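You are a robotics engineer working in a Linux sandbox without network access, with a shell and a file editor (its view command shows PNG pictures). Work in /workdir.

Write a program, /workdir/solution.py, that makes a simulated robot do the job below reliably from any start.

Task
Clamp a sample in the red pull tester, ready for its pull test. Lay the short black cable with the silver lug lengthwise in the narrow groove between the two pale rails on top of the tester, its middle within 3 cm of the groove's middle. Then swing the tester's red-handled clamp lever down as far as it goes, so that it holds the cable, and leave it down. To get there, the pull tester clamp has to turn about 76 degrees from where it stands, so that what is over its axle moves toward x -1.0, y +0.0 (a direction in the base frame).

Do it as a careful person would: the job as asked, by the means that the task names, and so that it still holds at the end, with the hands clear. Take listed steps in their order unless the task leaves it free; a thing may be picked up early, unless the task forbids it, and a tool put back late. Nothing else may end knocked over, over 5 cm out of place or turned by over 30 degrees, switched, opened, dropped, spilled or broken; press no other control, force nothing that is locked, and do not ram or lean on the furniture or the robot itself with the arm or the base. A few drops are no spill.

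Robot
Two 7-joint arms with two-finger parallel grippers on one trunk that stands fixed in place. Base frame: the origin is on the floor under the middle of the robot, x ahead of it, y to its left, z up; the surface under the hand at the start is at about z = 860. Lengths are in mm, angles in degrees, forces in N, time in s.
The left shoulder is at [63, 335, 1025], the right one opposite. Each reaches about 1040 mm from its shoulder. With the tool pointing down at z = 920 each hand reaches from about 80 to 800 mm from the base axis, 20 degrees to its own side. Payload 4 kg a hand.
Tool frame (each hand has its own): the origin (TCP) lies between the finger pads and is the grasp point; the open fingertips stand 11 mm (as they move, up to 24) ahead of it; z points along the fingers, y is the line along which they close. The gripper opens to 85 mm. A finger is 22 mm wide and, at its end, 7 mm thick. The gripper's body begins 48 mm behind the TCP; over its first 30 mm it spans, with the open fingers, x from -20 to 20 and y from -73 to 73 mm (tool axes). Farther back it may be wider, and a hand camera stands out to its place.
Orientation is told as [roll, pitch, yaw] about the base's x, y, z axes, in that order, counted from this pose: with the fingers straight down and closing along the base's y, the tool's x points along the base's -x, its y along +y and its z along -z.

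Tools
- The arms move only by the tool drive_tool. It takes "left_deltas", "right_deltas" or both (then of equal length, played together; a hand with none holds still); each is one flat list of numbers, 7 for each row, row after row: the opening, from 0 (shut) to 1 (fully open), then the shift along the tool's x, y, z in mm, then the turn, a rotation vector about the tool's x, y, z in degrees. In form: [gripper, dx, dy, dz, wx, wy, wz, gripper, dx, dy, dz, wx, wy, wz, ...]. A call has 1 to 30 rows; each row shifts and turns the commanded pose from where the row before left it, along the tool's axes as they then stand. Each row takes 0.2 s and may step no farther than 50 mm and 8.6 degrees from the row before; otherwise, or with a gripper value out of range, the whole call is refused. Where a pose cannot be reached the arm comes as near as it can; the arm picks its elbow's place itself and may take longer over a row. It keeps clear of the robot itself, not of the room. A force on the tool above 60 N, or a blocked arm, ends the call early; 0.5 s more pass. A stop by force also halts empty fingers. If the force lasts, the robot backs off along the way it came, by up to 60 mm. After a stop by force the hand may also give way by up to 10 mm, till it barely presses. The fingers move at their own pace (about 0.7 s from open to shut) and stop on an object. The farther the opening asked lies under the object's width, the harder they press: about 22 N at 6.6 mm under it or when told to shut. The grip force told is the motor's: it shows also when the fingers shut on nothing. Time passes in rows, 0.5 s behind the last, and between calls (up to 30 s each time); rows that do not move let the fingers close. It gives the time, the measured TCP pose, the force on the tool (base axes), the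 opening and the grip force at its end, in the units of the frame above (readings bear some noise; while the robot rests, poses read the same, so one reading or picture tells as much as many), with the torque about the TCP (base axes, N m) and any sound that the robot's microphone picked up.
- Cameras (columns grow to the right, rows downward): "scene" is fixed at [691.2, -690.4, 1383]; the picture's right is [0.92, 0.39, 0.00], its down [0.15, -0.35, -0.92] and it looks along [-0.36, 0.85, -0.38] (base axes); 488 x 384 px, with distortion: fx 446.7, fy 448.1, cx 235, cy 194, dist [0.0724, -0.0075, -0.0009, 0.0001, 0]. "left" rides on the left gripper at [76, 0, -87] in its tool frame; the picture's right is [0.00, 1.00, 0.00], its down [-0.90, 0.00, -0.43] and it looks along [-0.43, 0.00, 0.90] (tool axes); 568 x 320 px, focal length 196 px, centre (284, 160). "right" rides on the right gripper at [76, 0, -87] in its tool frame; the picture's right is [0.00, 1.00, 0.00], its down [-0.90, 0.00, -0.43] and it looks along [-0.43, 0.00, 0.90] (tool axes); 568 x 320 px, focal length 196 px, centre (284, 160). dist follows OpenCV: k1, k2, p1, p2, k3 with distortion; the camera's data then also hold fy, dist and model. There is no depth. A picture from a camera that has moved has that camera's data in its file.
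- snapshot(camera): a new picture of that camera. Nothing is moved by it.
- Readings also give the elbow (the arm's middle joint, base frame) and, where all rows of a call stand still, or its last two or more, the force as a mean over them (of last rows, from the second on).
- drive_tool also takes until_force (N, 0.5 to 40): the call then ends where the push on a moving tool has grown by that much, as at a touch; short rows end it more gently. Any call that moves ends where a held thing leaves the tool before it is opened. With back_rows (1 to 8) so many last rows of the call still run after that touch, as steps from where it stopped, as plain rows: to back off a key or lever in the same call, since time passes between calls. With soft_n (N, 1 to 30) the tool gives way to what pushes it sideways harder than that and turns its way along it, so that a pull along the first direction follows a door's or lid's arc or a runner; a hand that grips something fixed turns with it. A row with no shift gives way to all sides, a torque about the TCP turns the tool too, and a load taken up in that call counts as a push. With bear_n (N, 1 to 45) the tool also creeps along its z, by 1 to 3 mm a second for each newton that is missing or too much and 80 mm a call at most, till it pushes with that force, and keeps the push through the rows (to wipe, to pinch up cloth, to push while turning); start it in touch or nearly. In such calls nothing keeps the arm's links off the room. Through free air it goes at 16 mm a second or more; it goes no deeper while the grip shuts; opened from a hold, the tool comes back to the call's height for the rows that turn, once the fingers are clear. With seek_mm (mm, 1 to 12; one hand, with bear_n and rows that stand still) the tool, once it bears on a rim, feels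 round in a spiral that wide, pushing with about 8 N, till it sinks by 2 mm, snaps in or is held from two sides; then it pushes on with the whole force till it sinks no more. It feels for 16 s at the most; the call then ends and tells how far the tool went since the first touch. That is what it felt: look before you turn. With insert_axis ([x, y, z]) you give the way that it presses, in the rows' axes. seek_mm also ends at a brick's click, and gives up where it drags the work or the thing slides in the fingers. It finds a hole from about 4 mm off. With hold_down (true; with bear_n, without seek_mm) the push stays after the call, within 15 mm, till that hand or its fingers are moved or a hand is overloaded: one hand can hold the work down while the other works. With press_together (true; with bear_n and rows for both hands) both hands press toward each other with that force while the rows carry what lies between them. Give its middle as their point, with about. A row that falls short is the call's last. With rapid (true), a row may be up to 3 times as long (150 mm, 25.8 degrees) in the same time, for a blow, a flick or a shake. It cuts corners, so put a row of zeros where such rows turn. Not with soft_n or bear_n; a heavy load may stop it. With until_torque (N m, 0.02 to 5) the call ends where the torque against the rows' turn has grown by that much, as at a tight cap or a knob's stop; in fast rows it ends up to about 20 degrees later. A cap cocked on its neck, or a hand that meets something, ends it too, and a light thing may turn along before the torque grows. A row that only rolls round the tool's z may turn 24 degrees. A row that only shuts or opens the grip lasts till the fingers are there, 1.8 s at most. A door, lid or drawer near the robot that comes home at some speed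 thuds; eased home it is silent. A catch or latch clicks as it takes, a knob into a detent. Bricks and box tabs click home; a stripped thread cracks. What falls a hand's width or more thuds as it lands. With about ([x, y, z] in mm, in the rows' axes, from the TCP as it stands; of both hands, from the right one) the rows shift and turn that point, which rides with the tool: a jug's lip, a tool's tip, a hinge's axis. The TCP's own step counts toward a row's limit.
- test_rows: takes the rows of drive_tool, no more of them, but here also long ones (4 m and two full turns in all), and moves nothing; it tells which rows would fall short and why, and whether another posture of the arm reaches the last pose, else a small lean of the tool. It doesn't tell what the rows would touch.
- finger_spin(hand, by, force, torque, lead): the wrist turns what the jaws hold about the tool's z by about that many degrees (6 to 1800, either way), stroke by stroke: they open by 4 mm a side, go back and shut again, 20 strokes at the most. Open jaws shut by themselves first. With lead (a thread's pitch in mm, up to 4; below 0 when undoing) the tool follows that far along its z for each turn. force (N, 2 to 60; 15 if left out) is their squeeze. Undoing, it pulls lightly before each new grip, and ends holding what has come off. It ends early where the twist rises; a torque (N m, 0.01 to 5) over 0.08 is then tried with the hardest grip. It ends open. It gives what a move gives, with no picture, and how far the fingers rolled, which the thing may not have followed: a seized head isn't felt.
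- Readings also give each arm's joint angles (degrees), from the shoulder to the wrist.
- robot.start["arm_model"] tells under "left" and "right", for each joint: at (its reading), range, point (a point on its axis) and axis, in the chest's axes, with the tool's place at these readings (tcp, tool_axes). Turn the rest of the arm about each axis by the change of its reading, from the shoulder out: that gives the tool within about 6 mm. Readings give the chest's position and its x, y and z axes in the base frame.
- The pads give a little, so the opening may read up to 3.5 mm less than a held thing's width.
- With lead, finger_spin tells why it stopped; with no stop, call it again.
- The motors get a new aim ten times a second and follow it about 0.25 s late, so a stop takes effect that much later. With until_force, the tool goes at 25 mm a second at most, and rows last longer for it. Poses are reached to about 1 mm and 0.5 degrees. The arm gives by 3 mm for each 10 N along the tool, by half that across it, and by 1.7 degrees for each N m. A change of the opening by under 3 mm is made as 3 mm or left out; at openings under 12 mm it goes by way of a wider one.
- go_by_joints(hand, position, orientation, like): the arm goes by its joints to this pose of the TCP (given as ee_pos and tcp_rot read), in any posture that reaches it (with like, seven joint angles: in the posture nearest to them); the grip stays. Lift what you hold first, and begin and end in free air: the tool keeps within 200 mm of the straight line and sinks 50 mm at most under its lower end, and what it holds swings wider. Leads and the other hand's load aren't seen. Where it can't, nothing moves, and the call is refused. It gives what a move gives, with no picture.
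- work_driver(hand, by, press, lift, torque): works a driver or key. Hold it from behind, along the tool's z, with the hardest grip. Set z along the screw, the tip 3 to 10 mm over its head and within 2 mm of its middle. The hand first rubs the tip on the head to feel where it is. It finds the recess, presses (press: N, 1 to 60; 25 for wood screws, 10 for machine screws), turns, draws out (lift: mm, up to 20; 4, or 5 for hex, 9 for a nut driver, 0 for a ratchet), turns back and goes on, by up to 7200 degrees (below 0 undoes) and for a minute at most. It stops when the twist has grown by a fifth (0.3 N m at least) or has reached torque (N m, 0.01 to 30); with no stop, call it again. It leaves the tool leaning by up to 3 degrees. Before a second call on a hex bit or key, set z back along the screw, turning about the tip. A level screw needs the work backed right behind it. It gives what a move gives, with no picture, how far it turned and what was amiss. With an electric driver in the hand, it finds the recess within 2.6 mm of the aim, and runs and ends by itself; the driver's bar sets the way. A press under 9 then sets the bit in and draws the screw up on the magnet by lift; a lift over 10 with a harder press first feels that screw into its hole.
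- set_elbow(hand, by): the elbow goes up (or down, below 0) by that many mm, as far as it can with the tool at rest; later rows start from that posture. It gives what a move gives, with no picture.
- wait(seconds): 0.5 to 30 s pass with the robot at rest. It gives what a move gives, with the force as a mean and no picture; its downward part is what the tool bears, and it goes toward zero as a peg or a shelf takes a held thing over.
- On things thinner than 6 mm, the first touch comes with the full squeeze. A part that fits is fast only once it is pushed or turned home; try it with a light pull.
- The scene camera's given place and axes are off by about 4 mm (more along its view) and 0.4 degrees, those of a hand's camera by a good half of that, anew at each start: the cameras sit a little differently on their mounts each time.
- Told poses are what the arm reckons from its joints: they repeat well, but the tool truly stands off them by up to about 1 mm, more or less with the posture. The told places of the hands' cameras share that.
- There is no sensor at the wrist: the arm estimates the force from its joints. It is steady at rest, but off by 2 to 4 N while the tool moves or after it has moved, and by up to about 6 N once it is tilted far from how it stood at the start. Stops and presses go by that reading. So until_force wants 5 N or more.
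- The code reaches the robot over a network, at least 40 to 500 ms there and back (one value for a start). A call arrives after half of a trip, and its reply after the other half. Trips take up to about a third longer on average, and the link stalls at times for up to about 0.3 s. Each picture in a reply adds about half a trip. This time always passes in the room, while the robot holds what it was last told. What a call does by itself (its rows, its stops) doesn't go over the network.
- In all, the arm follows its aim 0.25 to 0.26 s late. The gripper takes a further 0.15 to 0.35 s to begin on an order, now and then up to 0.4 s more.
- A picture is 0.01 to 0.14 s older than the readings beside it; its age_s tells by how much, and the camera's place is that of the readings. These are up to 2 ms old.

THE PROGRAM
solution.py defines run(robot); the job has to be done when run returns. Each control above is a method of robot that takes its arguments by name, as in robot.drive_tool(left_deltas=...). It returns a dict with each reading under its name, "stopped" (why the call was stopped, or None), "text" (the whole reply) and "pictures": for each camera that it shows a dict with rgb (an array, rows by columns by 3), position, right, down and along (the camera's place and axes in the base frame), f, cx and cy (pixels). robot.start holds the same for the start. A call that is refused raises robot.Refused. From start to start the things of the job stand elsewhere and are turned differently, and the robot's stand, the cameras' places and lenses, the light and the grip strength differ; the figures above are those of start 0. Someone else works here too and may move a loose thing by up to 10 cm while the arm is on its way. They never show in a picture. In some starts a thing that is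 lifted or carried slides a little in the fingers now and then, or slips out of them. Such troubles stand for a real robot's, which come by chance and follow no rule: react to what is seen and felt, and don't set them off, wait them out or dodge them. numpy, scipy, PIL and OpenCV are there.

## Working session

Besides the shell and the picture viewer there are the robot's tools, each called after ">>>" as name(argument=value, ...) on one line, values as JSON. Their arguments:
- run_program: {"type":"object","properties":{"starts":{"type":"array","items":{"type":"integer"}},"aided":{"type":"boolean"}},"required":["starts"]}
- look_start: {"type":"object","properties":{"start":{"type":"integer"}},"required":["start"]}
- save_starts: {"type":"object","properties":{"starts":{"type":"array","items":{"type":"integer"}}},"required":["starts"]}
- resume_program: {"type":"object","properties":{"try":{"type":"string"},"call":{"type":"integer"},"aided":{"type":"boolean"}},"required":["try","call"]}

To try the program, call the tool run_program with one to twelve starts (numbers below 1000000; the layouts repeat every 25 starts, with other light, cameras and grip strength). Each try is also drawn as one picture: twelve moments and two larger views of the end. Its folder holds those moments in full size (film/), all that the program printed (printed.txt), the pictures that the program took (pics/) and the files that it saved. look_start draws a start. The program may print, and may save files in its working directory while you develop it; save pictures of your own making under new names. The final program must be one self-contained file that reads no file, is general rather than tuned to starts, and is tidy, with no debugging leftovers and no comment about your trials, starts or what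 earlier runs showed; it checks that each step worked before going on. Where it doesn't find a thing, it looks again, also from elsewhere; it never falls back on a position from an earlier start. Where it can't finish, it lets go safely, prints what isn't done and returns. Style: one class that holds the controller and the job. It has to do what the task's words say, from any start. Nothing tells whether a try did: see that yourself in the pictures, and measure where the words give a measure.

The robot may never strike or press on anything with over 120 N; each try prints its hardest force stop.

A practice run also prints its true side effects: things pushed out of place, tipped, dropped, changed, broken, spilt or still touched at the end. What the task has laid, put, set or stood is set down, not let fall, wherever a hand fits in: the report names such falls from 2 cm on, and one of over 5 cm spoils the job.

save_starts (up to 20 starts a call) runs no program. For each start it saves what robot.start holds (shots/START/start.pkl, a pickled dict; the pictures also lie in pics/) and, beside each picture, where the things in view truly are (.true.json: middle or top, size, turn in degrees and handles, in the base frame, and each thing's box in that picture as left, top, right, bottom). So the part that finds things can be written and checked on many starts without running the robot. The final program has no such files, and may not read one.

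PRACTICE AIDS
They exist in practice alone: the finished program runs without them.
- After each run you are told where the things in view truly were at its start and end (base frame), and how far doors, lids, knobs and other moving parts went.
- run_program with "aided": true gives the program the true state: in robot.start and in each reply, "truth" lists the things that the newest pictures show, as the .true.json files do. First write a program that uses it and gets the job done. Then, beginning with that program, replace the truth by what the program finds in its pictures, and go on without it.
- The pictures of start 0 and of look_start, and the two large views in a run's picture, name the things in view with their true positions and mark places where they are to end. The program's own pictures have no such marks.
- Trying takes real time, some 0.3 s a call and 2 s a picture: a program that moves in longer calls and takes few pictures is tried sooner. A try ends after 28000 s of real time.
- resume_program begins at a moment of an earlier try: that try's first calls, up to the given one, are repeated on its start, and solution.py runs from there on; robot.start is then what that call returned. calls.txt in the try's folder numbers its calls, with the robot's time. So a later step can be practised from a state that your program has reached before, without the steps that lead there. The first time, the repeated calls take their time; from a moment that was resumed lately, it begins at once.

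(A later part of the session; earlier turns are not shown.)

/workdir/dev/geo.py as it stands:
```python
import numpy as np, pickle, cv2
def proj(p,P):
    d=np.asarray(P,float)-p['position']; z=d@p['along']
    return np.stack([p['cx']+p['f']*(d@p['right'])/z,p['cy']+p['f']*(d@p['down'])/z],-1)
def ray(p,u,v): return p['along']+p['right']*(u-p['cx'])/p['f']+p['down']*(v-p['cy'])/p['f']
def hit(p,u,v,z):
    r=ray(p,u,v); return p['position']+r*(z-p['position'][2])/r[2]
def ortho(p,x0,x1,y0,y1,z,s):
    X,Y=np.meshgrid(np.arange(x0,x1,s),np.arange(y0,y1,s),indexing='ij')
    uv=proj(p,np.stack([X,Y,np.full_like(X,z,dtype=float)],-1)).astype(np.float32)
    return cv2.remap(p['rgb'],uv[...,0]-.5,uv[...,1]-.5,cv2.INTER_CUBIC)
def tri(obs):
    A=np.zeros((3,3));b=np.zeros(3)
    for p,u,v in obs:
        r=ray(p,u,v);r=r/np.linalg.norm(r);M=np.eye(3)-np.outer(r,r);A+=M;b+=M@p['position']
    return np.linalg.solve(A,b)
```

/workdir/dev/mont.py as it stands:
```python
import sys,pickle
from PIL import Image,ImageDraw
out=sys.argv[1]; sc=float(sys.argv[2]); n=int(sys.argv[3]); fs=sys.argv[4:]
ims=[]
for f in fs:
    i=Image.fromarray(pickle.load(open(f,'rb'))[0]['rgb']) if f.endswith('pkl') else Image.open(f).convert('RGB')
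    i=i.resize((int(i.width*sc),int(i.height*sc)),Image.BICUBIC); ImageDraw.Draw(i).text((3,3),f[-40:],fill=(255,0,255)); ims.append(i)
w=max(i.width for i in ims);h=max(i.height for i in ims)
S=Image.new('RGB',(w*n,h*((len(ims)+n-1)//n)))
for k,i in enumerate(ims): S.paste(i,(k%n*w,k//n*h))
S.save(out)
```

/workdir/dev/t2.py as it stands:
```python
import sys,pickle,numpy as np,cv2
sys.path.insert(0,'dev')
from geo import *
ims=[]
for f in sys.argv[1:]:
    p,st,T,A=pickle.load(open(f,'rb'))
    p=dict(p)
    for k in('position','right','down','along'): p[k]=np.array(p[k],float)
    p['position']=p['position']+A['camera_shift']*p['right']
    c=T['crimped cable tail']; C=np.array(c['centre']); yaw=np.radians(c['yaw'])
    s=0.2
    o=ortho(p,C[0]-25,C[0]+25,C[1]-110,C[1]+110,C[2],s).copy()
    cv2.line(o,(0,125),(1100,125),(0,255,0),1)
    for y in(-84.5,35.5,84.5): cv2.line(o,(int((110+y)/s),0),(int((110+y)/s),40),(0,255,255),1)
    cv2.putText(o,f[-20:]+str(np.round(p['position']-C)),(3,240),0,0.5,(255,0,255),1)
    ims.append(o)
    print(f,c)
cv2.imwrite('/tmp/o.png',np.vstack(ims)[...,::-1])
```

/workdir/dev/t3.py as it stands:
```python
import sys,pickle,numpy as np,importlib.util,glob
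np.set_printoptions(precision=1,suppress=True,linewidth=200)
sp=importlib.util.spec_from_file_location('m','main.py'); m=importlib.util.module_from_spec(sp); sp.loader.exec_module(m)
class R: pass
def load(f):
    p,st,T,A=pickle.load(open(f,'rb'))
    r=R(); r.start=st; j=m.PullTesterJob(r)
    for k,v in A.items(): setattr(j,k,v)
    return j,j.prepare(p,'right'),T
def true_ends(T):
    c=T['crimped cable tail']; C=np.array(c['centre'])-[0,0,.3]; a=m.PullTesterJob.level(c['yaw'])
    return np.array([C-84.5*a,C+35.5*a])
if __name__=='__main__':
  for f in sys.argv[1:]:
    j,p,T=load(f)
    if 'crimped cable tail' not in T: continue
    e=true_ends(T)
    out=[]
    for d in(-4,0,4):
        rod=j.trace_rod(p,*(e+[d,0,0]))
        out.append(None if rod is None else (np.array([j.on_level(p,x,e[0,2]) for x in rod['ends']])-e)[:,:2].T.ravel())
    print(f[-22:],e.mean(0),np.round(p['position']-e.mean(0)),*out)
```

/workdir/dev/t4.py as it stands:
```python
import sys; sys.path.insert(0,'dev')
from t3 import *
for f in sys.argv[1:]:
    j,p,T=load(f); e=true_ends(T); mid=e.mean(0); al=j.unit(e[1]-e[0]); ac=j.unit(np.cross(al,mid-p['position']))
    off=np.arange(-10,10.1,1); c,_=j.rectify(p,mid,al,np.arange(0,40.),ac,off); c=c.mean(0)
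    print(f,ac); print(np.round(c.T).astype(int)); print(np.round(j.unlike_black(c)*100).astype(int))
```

>>> run_program(starts=[0], aided=true)

```text
start 0: the program ran to its end; ended at 203 s after 126 calls; force stops 0; side effects: none; picture: runs/009_start0/film.png
truly, at the start (base frame, mm): crimped cable tail middle [399.0, -90.0, 865.0], turned 90.0 degrees; pull tester groove top [600.0, -10.0, 940.0], turned -90.0 degrees; pull tester clamp middle [634.0, 40.0, 1037.0], turned to 80.0 degrees (shut 0.0, open 80.0); pull tester wheel middle [608.0, -206.0, 990.0], turned to 0.0 degrees (shut 0.0, open 360.0); bag of cable ties middle [431.0, 149.0, 866.0]; pull tester zero button middle [524.0, -60.0, 912.0], slid to -0.0 (shut 0.0, open 4.0); stripped cable tail middle [415.0, -330.0, 868.0], turned -90.0 degrees; stripped cable tail middle [440.0, -330.0, 868.0], turned -90.0 degrees; stripped tail tray middle [440.0, -330.0, 872.0], turned -180.0 degrees; stripped cable tail middle [465.0, -330.0, 868.0], turned -90.0 degrees; hot air dial middle [490.0, 375.0, 891.0], turned to 0.0 degrees (shut 0.0, open 120.0); length of yellow wire middle [398.0, 402.0, 862.0]; sleeved cable tail middle [379.0, 416.0, 865.0], turned -94.0 degrees
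truly, at the end (base frame, mm): crimped cable tail middle [600.0, -11.0, 945.0], turned 90.0 degrees; pull tester groove top [600.0, -10.0, 940.0], turned -90.0 degrees; pull tester clamp middle [567.0, 40.0, 957.0], turned to -0.0 degrees (shut 0.0, open 80.0); pull tester zero button middle [524.0, -60.0, 912.0], slid to -0.0 (shut 0.0, open 4.0); pull tester wheel middle [608.0, -206.0, 990.0], turned to 0.0 degrees (shut 0.0, open 360.0); bag of cable ties middle [431.0, 149.0, 866.0]; sleeved cable tail middle [379.0, 416.0, 865.0], turned -94.0 degrees; wiring bench first drawer middle [481.0, 0.0, 735.0], slid to 0.0 (shut 0.0, open 360.0); length of yellow wire middle [398.0, 402.0, 862.0]; hot air dial middle [490.0, 375.0, 891.0], turned to 0.0 degrees (shut 0.0, open 120.0); stripped cable tail middle [465.0, -330.0, 868.0], turned -90.0 degrees; stripped cable tail middle [440.0, -330.0, 868.0], turned -90.0 degrees; stripped cable tail middle [415.0, -330.0, 868.0], turned -90.0 degrees; stripped tail tray middle [440.0, -330.0, 872.0], turned -180.0 degrees
truly, parts that move: pull tester clamp turns from 0 (shut) to 80 (open) degrees: 80 at the start, -0 to 80 on the way, -0 at the end; pull tester wheel turns from 0 (shut) to 360 (open) degrees: 0 at the start, 0 to 0 on the way, 0 at the end; pull tester zero button slides from 0 (shut) to 4 (open) mm: -0 at the start, -0 to -0 on the way, -0 at the end; hot air dial turns from 0 (shut) to 120 (open) degrees: 0 at the start, 0 to 0 on the way, 0 at the end; wiring bench first drawer slides from 0 (shut) to 360 (open) mm: 0 at the start, 0 to 0 on the way, 0 at the end; crimp press ram slides from 0 (shut) to 44 (open) mm: -0 at the start, -0 to -0 on the way, -0 at the end
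Done: the cable lies in the groove and the clamp lever is down.
```

```bash
cd /workdir && sed -n '22,200p' runs/009_start0/log.txt | cut -c1-200
```

```text
 < is_seated False [-200.2 -164.8 -75.5 -199.9 -45.3 -75.5]
 < plan_grasp {cost:0.00, pose:([ 399.5 -103.  884.3], []), lean:0, middle:10, rod_end:45.50} 
 > grasp_cable t 16.7
   < settle None [399.3, -103.3, 916.2] F[-1.1, 2.9, -0.5] w20.8
   snap 6 call 13 [399.3, -103.3, 916.2] [0.2, -0.1, -90.4] J7 57.1 TRUE [399.0, -90.0, 865.0] 90.0 0 80.0
   < trace_rod {ends:[ 399.4 -177.8 864.5 400.7 -57.8 864.5], metal:0.10, lug:0.24, depth:0.95, warmth:0.34} 
   < touch True [400.6, -103.4, 884.1] F[-0.1, 1.5, 1.8] w21.2
   < set_opening None [400.6, -103.4, 884.3] F[-0.3, 2.1, 1.7] w9.2
 < grasp_cable True 
 > lay_cable t 25.1
   snap 7 call 20 [592.1, -22.7, 998.4] [20.1, 0.2, -90.1] J7 51.7 TRUE [598.0, -8.0, 980.0] 90.0 20 80.0
   < rod_ahead 47.00 
   < settle None [590.1, -24.9, 982.2] F[0.0, 0.7, 0.3] w9.2
   < touch True [589.7, -24.9, 974.1] F[-1.9, 2.8, 2.1] w9.2
   < set_opening None [590.0, -24.7, 975.6] F[-2.1, 2.4, 0.4] w17.2
 < lay_cable True 
 > measure_cable t 39.7
   snap 8 call 28 [537.6, -23.1, 1028.3] [19.8, 0.2, -90.1] J7 47.5 TRUE [600.0, -11.0, 945.0] 90.0 0 80.0
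   < trace_rod {ends:[599.2 -99. 944.3 602.2 20. 945.9], metal:0.06, lug:0.42, depth:0.30, warmth:0.01} 
   snap 9 call 30 [594.3, -23.5, 1048.2] [19.7, 0.2, -90.1] J7 53.3 TRUE [600.0, -11.0, 945.0] 90.0 0 80.0
   < trace_rod {ends:[606.3 -91. 945.8 606.5 56. 945.8], metal:-0.16, lug:0.16, depth:0.21, warmth:0.30} 
   < spot_cables ({ends:[607.5 -49.5 944.5 588.8 50.8 944.5], metal:0.13, lug:0.30, depth:0.51, warmth:0.12, score:0.41}) 
   < triangulate None 
   snap 10 call 32 [490.5, 9.9, 1043.6] [34.5, -5.8, -81.3] J7 30.7 TRUE [600.0, -11.0, 945.0] 90.0 0 80.0
   < trace_rod None 
   < spot_cables ({ends:[ 602.3 -100.6 944.5 603.3  18.7 944.5], metal:0.19, lug:0.55, depth:0.61, warmth:0.01, score:0.80}, {ends:[ 602.3 -101.1 944.5 603.2  18.8 944.5], metal:0.19, lug:0.55, depth:
   snap 11 call 34 [539.6, 20.2, 1077.2] [34.4, -5.9, -81.3] J7 40.3 TRUE [600.0, -11.0, 945.0] 90.0 0 80.0
   < trace_rod {ends:[607.8 -49.9 944.6 588.6 57.4 945. ], metal:0.04, lug:0.27, depth:0.26, warmth:0.06} 
   < triangulate None 
   snap 12 call 36 [491.0, 12.8, 1044.2] [34.5, -5.8, -81.3] J7 31.3 TRUE [600.0, -11.0, 945.0] 90.0 0 80.0
   < trace_rod None 
   < spot_cables ({ends:[ 601.8 -101.7 944.5 603.1  18.8 944.5], metal:0.19, lug:0.55, depth:0.58, warmth:0.01, score:0.77}, {ends:[ 601.9 -101.3 944.5 603.1  19.7 944.5], metal:0.19, lug:0.54, depth:
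   snap 13 call 38 [540.3, 23.6, 1077.5] [34.4, -5.8, -81.4] J7 40.9 TRUE [600.0, -11.0, 945.0] 90.0 0 80.0
   < trace_rod {ends:[608.8 -60.4 944.2 588.3 57.8 944.9], metal:0.04, lug:0.20, depth:0.29, warmth:0.06} 
   < triangulate None 
 < measure_cable None 
 snap 14 call 39 [540.3, 23.6, 1077.5] [34.4, -5.8, -81.4] J7 40.9 TRUE [600.0, -11.0, 945.0] 90.0 0 80.0
 > find_cable t 53.2
   < spot_cables ({ends:[526.9 121.4 944.5 520.8  2.6 944.5], metal:0.16, lug:0.16, depth:0.55, warmth:0.36, score:0.73}, {ends:[521.3 121.6 944.5 521.4  2.1 944.5], metal:0.15, lug:0.15, depth:0.50, 
   > measure_cable t 53.2
     snap 15 call 41 [517.4, 46.5, 1048.3] [-20.0, -1.0, 87.3] J7 -123.1 TRUE [600.0, -11.0, 945.0] 90.0 0 80.0
     < trace_rod {ends:[520.8 120.2 943.4 522.1 -10. 944.9], metal:0.15, lug:0.34, depth:0.44, warmth:0.39} 
     snap 16 call 43 [460.9, 48.6, 1028.1] [-20.0, -1.0, 87.4] J7 -128.6 TRUE [600.0, -11.0, 945.0] 90.0 0 80.0
     < trace_rod {ends:[520.8 114.2 941.4 519.1 -6.8 943.8], metal:0.15, lug:0.06, depth:0.38, warmth:-0.00} 
     < triangulate [520.9 117.1 942.6 524.  -7.3 934.7] 
   < measure_cable [520.9 117.1 942.6 524.  -7.3 934.7] 
 < find_cable [520.9 117.1 942.6 524.  -7.3 934.7] 
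 < is_seated False [-79.2 129.9  2.6 -75.7  5.5 -5.3]
 < plan_grasp {cost:0.00, pose:([522.9 39.2 957.5], []), lean:0, middle:10, rod_end:45.50} 
 > grasp_cable t 62.9
   < settle None [523.5, 37.1, 989.1] F[-1.0, 1.8, -0.5] w20.8
   snap 17 call 45 [523.5, 37.1, 989.1] [0.2, -3.5, 91.6] J7 -109.9 TRUE [600.0, -11.0, 945.0] 90.0 0 80.0
   < trace_rod {ends:[523.6 85.7 940.6 526.9 -12. 934.4], metal:-0.06, lug:0.16, depth:0.40, warmth:0.40} 
   < touch True [525.7, 38.8, 964.8] F[-1.0, 0.8, 1.2] w20.8
   < set_opening None [525.7, 38.8, 964.6] F[0.4, 1.8, 0.2] w0.0
   < set_opening None [525.4, 39.1, 965.0] F[0.1, 1.3, 1.3] w16.8
 < grasp_cable False 
 snap 18 call 51 [525.9, 36.3, 1009.3] [0.2, -3.8, 91.6] J7 -110.6 TRUE [600.0, -11.0, 945.0] 90.0 0 80.0
 > find_cable t 73.5
   < spot_cables ({ends:[598.5 -68.8 944.5 601.1 28.7 944.5], metal:0.10, lug:0.10, depth:0.38, warmth:-0.01, score:0.20}, {ends:[605.9 -26.2 944.5 587.4 56.5 944.5], metal:0.09, lug:0.18, depth:0.48,
   snap 19 call 54 [409.7, -73.3, 1139.2] [0.1, 0.4, -25.1] J7 117.7 TRUE [600.0, -11.0, 945.0] 90.0 0 80.0
   < spot_cables ({ends:[ 645.4 -239.8 864.5 762.5 -305.6 864.5], metal:-0.02, lug:0.13, depth:0.83, warmth:0.30, score:0.29}, {ends:[ 642.3 -246.6 864.5 722.4 -279.5 864.5], metal:0.07, lug:0.28, dep
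   snap 20 call 56 [409.7, -293.4, 1139.0] [0.2, 0.5, -25.2] J7 149.8 TRUE [600.0, -11.0, 945.0] 90.0 0 80.0
   < spot_cables ({ends:[ 602.9 -100.1 944.5 603.3  26.  944.5], metal:0.13, lug:0.13, depth:0.61, warmth:-0.00, score:0.71}, {ends:[595.2 -68.4 944.5 614.  67.7 944.5], metal:0.03, lug:0.18, depth:0.
   > measure_cable t 86.5
     snap 21 call 58 [540.4, -21.8, 1027.6] [19.7, 0.3, -89.9] J7 49.8 TRUE [600.0, -11.0, 945.0] 90.0 0 80.0
     < trace_rod None 
     < spot_cables ({ends:[603.6 -63.9 944.5 588.  53.7 944.5], metal:0.15, lug:0.26, depth:0.74, warmth:0.06, score:0.92}, {ends:[599.3 -98.8 944.5 602.7 19.6 944.5], metal:0.11, lug:0.47, depth:0.30
     snap 22 call 60 [597.3, -23.0, 1047.5] [19.8, 0.3, -90.2] J7 55.0 TRUE [600.0, -11.0, 945.0] 90.0 0 80.0
     < trace_rod {ends:[606.1 -96.6 945.1 607.  58.3 945.2], metal:-0.19, lug:0.10, depth:0.32, warmth:0.27} 
     < spot_cables ({ends:[587.  59.6 944.5 609.4 -57.3 944.5], metal:0.06, lug:0.00, depth:0.64, warmth:0.11, score:0.75}, {ends:[591.6 69.7 944.5 591.1 -17. 944.5], metal:-0.05, lug:0.15, depth:0.90
     < triangulate None 
     snap 23 call 62 [542.0, -39.1, 1028.5] [19.5, -3.5, -79.5] J7 61.7 TRUE [600.0, -11.0, 945.0] 90.0 0 80.0
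     < trace_rod {ends:[598.4 -11. 943.3 608.7 -76.2 942.1], metal:-0.19, lug:0.07, depth:0.34, warmth:0.05} 
     < spot_cables ({ends:[608. -52.5 944.5 589.7 41.9 944.5], metal:0.10, lug:0.16, depth:0.34, warmth:0.10, score:0.14}, {ends:[ 736.6 -338.8 864.5 792.8 -407.  864.5], metal:0.00, lug:0.08, depth:0
     snap 24 call 64 [597.9, -27.3, 1047.6] [19.3, -3.5, -79.6] J7 66.1 TRUE [600.0, -11.0, 945.0] 90.0 0 80.0
     < trace_rod {ends:[595.4 -12.6 943.5 589.8 63.8 945.2], metal:0.14, lug:0.29, depth:0.84, warmth:0.08} 
     < spot_cables ({ends:[595. -12.7 944.5 590.3 59.2 944.5], metal:0.11, lug:0.28, depth:0.78, warmth:0.07, score:0.18}) 
     < triangulate None 
     snap 25 call 66 [557.7, 59.7, 1043.5] [-34.7, 1.8, 93.1] J7 -117.1 TRUE [600.0, -11.0, 945.0] 90.0 0 80.0
     < trace_rod {ends:[605.7 -23.5 949.2 587.9 57.5 943.3], metal:-0.00, lug:0.03, depth:0.37, warmth:0.10} 
     < spot_cables ({ends:[761.3 436. 864.5 881. 428.1 864.5], metal:0.00, lug:0.47, depth:0.87, warmth:0.42, score:0.71}, {ends:[600.5 -63.5 944.5 601.9 27.6 944.5], metal:0.12, lug:0.12, depth:0.36,
     snap 26 call 68 [509.0, 56.0, 1009.1] [-34.7, 1.8, 93.2] J7 -121.0 TRUE [600.0, -11.0, 945.0] 90.0 0 80.0
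     < trace_rod {ends:[594.7 -34.3 942.9 602.5 56.4 955.6], metal:-0.02, lug:0.11, depth:0.57, warmth:0.17} 
     < spot_cables ({ends:[598.4 -63. 944.5 600.9 27.5 944.5], metal:0.12, lug:0.12, depth:0.53, warmth:0.01, score:0.24}, {ends:[598. -63.5 944.5 601.8 27.7 944.5], metal:0.17, lug:0.17, depth:0.51, 
     < triangulate None 
   < measure_cable None 
   snap 27 call 71 [480.6, -53.1, 1129.7] [8.7, -17.7, -26.4] J7 112.3 TRUE [600.0, -11.0, 945.0] 90.0 0 80.0
   < spot_cables ({ends:[608.8 -96.5 944.5 604.5 23.4 944.5], metal:0.10, lug:0.36, depth:0.51, warmth:0.06, score:0.70}, {ends:[610.6 -95. 944.5 604.3 22.9 944.5], metal:0.09, lug:0.25, depth:0.49, w
   > measure_cable t 117.5
     snap 28 call 73 [544.4, -23.3, 1027.5] [19.5, -0.5, -87.9] J7 54.4 TRUE [600.0, -11.0, 945.0] 90.0 0 80.0
     < trace_rod {ends:[ 602.2 -102.3 940.6 602.  19.8 943. ], metal:0.21, lug:0.57, depth:0.28, warmth:-0.02} 
     snap 29 call 75 [600.3, -21.3, 1047.3] [19.5, -0.5, -87.8] J7 59.5 TRUE [600.0, -11.0, 945.0] 90.0 0 80.0
     < trace_rod {ends:[606.5 -99.1 944. 607.2 59. 945.3], metal:-0.21, lug:0.11, depth:0.36, warmth:0.22} 
     < spot_cables ({ends:[608.5 -28.3 944.5 588.5 48.6 944.5], metal:0.10, lug:0.04, depth:1.06, warmth:0.09, score:0.32}) 
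     < triangulate None 
     snap 30 call 77 [556.9, 51.4, 1041.6] [-33.8, 8.1, 102.1] J7 -104.7 TRUE [600.0, -11.0, 945.0] 90.0 0 80.0
     < trace_rod {ends:[608. -44.4 942.5 587.5 58.7 945.2], metal:0.09, lug:0.27, depth:0.38, warmth:0.11} 
     snap 31 call 79 [508.8, 35.9, 1008.5] [-33.9, 8.1, 102.2] J7 -107.5 TRUE [600.0, -11.0, 945.0] 90.0 0 80.0
     < trace_rod None 
     < spot_cables ({ends:[524.3 106.3 944.5 517.3 -13.8 944.5], metal:0.15, lug:0.09, depth:0.47, warmth:0.40, score:0.66}, {ends:[592.1 -60. 944.5 612.2 55.7 944.5], metal:0.11, lug:0.29, depth:0.47
     < triangulate None 
     snap 32 call 81 [514.0, 29.5, 1048.2] [-19.7, -1.2, 86.8] J7 -115.4 TRUE [600.0, -11.0, 945.0] 90.0 0 80.0
     < trace_rod {ends:[523. 109.8 944.2 521.7 -14.3 945.3], metal:0.16, lug:0.12, depth:0.40, warmth:0.41} 
     snap 33 call 83 [457.6, 33.6, 1028.3] [-19.8, -1.3, 86.9] J7 -120.0 TRUE [600.0, -11.0, 945.0] 90.0 0 80.0
     < trace_rod {ends:[520.4 112. 942.2 518.4 -10.1 945. ], metal:0.15, lug:0.07, depth:0.36, warmth:-0.00} 
     < triangulate [525.4 119.6 933.2 523.8 -10.4 935.2] 
   < measure_cable [525.4 119.6 933.2 523.8 -10.4 935.2] 
 < find_cable [525.4 119.6 933.2 523.8 -10.4 935.2] 
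 < is_seated False [-74.7 132.5 -6.8 -75.9  2.4 -4.8]
 < plan_grasp {cost:2.70, pose:([524.2 22.4 954.5], []), lean:0, middle:-8, rod_end:27.50} 
 > grasp_cable t 136.4
   < settle None [524.6, 22.4, 987.0] F[-0.1, 1.0, 0.1] w20.8
   snap 34 call 87 [524.6, 22.4, 987.0] [-0.3, 0.8, 89.1] J7 -108.4 TRUE [600.0, -11.0, 945.0] 90.0 0 80.0
   < trace_rod {ends:[524.1 111.2 933.4 526.4 -15.9 935.3], metal:-0.03, lug:0.16, depth:0.42, warmth:0.40} 
 < grasp_cable False 
 snap 35 call 88 [524.6, 22.4, 987.0] [-0.3, 0.8, 89.1] J7 -108.4 TRUE [600.0, -11.0, 945.0] 90.0 0 80.0
 > find_cable t 141.0
   < spot_cables ({ends:[597.2 -87.1 944.5 601.6 28.4 944.5], metal:0.01, lug:0.01, depth:0.39, warmth:-0.00, score:0.33}, {ends:[604.8 -80.9 944.5 588.3 50.3 944.5], metal:0.00, lug:0.00, depth:0.42,
   > measure_cable t 141.0
     snap 36 call 90 [538.4, -14.5, 1029.0] [20.2, 0.7, -92.4] J7 49.8 TRUE [600.0, -11.0, 945.0] 90.0 0 80.0
     < trace_rod {ends:[599.1 -97.6 945.8 601.7 19.3 944.8], metal:0.15, lug:0.53, depth:0.42, warmth:0.01} 
     snap 37 call 92 [594.0, -16.5, 1049.6] [20.2, 0.7, -92.4] J7 55.2 TRUE [600.0, -11.0, 945.0] 90.0 0 80.0
     < trace_rod {ends:[605.9 -96.9 946.3 606.8 56.2 945.3], metal:-0.16, lug:0.16, depth:0.31, warmth:0.24} 
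     < spot_cables () 
     < triangulate None 
     snap 38 call 94 [525.0, -5.4, 1011.1] [35.2, 0.4, -90.3] J7 30.3 TRUE [600.0, -11.0, 945.0] 90.0 0 80.0
     < trace_rod {ends:[ 601.4 -102.4 942.  603.6  19.6 942.7], metal:0.14, lug:0.51, depth:0.49, warmth:-0.01} 
     snap 39 call 96 [574.8, -6.2, 1045.1] [35.1, 0.3, -90.3] J7 41.1 TRUE [600.0, -11.0, 945.0] 90.0 0 80.0
     < trace_rod {ends:[ 604.9 -100.4 945.8 591.8  58.7 938. ], metal:0.04, lug:0.43, depth:0.39, warmth:0.07} 
     < spot_cables ({ends:[608.2 -80.5 944.5 588.5 56.9 944.5], metal:0.12, lug:0.30, depth:0.65, warmth:0.11, score:0.53}, {ends:[ 601.5 -100.  944.5 603.1  19.8 944.5], metal:0.20, lug:0.60, depth:0
     < triangulate None 
     snap 40 call 98 [492.1, -2.0, 1043.3] [35.1, -4.8, -83.5] J7 34.7 TRUE [600.0, -11.0, 945.0] 90.0 0 80.0
     < trace_rod {ends:[ 607. -107.5 939.9 598.4  21.6 948.9], metal:0.18, lug:0.55, depth:0.57, warmth:0.01} 
     snap 41 call 100 [540.8, 6.5, 1076.9] [35.0, -4.9, -83.6] J7 44.5 TRUE [600.0, -11.0, 945.0] 90.0 0 80.0
     < trace_rod {ends:[ 605.2 -104.7 941.2 600.9  21.  948.3], metal:0.24, lug:0.63, depth:0.32, warmth:0.03} 
     < triangulate [ 602.7 -102.  944.5 603.1  20.  944.5] 
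   < measure_cable [ 602.7 -102.  944.5 603.1  20.  944.5] 
 < find_cable [ 602.7 -102.  944.5 603.1  20.  944.5] 
 < is_seated True [ 3.2 -89.  4.5  3.3 33.  4.5]
 > inspect_clamp t 160.6
   snap 42 call 102 [475.5, 22.1, 1140.4] [0.0, -25.1, -0.3] J7 127.6 TRUE [600.0, -11.0, 945.0] 90.0 0 80.0
   < find_lever (82.50, 3.00) 
   < trace_rod {ends:[604.2 -96.6 946. 604.3 23.4 945.6], metal:0.17, lug:0.53, depth:0.47, warmth:0.02} 
 < inspect_clamp ((82.50, 3.00), True) 
 > push_lever t 164.3
   < settle None [658.2, 40.0, 1126.6] F[-1.1, 0.2, -0.9] w0.0
   p [ 39.8  53.4 184.1] [0.9, 2.3, -2.9]
   p [ 28.4  51.  184.3] [13.0, 5.1, 0.6]
   p [ 10.2  50.9 179.9] [12.9, 2.4, 1.6]
   p [ -6.2  51.  174.1] [12.4, 1.8, 1.2]
   p [-21.3  50.9 167. ] [16.6, 1.4, 2.4]
   p [-33.8  51.  159.5] [15.1, 1.5, 3.6]
   p [-46.3  51.  150. ] [14.6, 2.4, 6.1]
   p [-57.2  51.  139.9] [13.3, -1.2, 7.3]
   p [-67.5  51.2 127.9] [13.1, -2.0, 9.0]
   p [-76.7  52.7 116.3] [10.1, -3.9, 9.3]
   p [-84.4  52.8 102.2] [7.5, -4.0, 12.2]
   p [-90.3  53.   86.7] [1.9, -5.4, 14.4]
   p [-94.4  53.   70.1] [-2.4, -7.7, 13.6]
   p [-95.7  53.3  59. ] [-4.6, -7.0, 15.2]
   p [-94.4  57.   54.8] [-2.0, -2.2, 14.0]
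   p [-94.5  57.1  51.8] [-2.9, -1.3, 14.9]
   p [-94.6  57.   51.3] [-4.1, -1.2, 19.0]
   p [-94.7  56.9  51.2] [-3.6, 0.0, 23.1]
 < push_lever None 
 > inspect_clamp t 201.2
   snap 43 call 126 [474.6, 21.8, 1139.7] [0.3, -25.1, 0.2] J7 128.0 TRUE [600.0, -11.0, 945.0] 90.0 0 -0.0
   < find_lever (0.50, 3.00) 
   < trace_rod {ends:[604.4 -95.6 946.1 604.6 24.4 945.9], metal:0.09, lug:0.47, depth:0.55, warmth:0.02} 
 < inspect_clamp ((0.50, 3.00), True) 
 END True True
```

View /workdir/runs/009_start0/film.png

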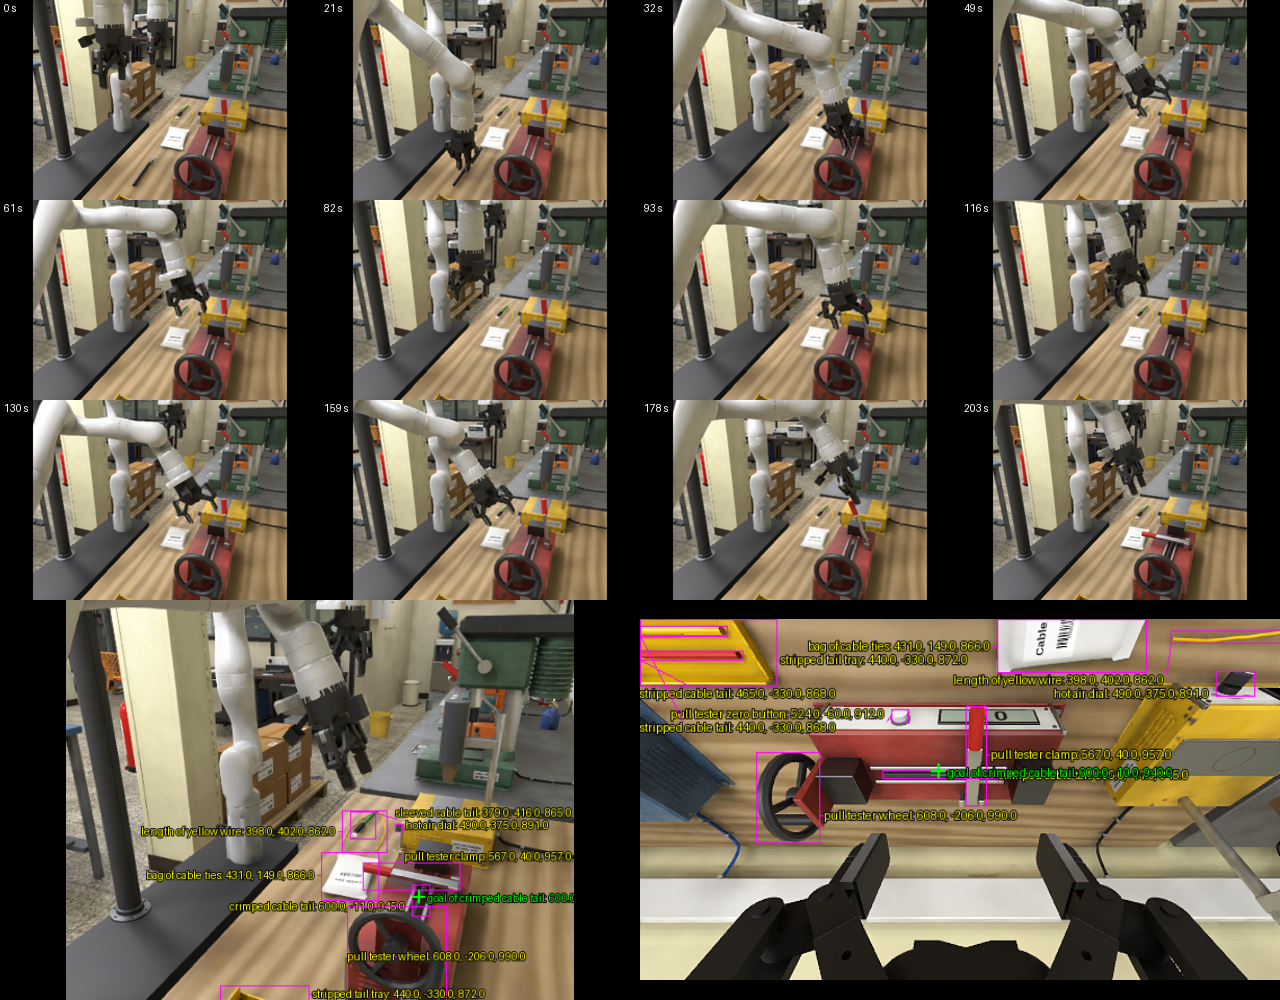

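```bash
cd /workdir && python3 dev/t2.py runs/009_start0/s{08,09,10,42,43}.pkl >/dev/null; python3 dev/t4.py runs/009_start0/s{08,09}.pkl; python3 dev/mont.py /tmp/m.png 1.2 2 runs/009_start0/s{09,15,42,43}.pkl
```

```text
runs/009_start0/s08.pkl [-0.9  0.  -0.5]
[[157  70  52  52  51  51  44  41  56  61  65  70  58  41  33  37  40  39  45  78 112]
 [158  65  39  32  28  32  35  40  57  63  68  73  60  39  25  21  20  20  30  69 107]
 [161  69  41  32  27  31  34  40  59  66  71  76  62  41  25  21  19  17  25  60  96]]
[525 463 457 468 471 466 444 424 448 459 465 469 454 423 426 445 457 458 461 487 508]
runs/009_start0/s09.pkl [-1.   0.  -0.2]
[[46 45 47 46 42 37 35 37 59 77 79 74 58 47 43 43 45 45 42 43 73]
 [31 24 25 26 28 31 34 39 61 80 82 77 58 41 29 25 25 25 24 31 68]
 [33 24 24 25 26 29 33 39 63 83 85 79 59 42 29 25 25 25 24 30 67]]
[453 461 467 464 451 432 415 419 454 476 478 471 446 440 447 457 461 461 454 447 467]
```

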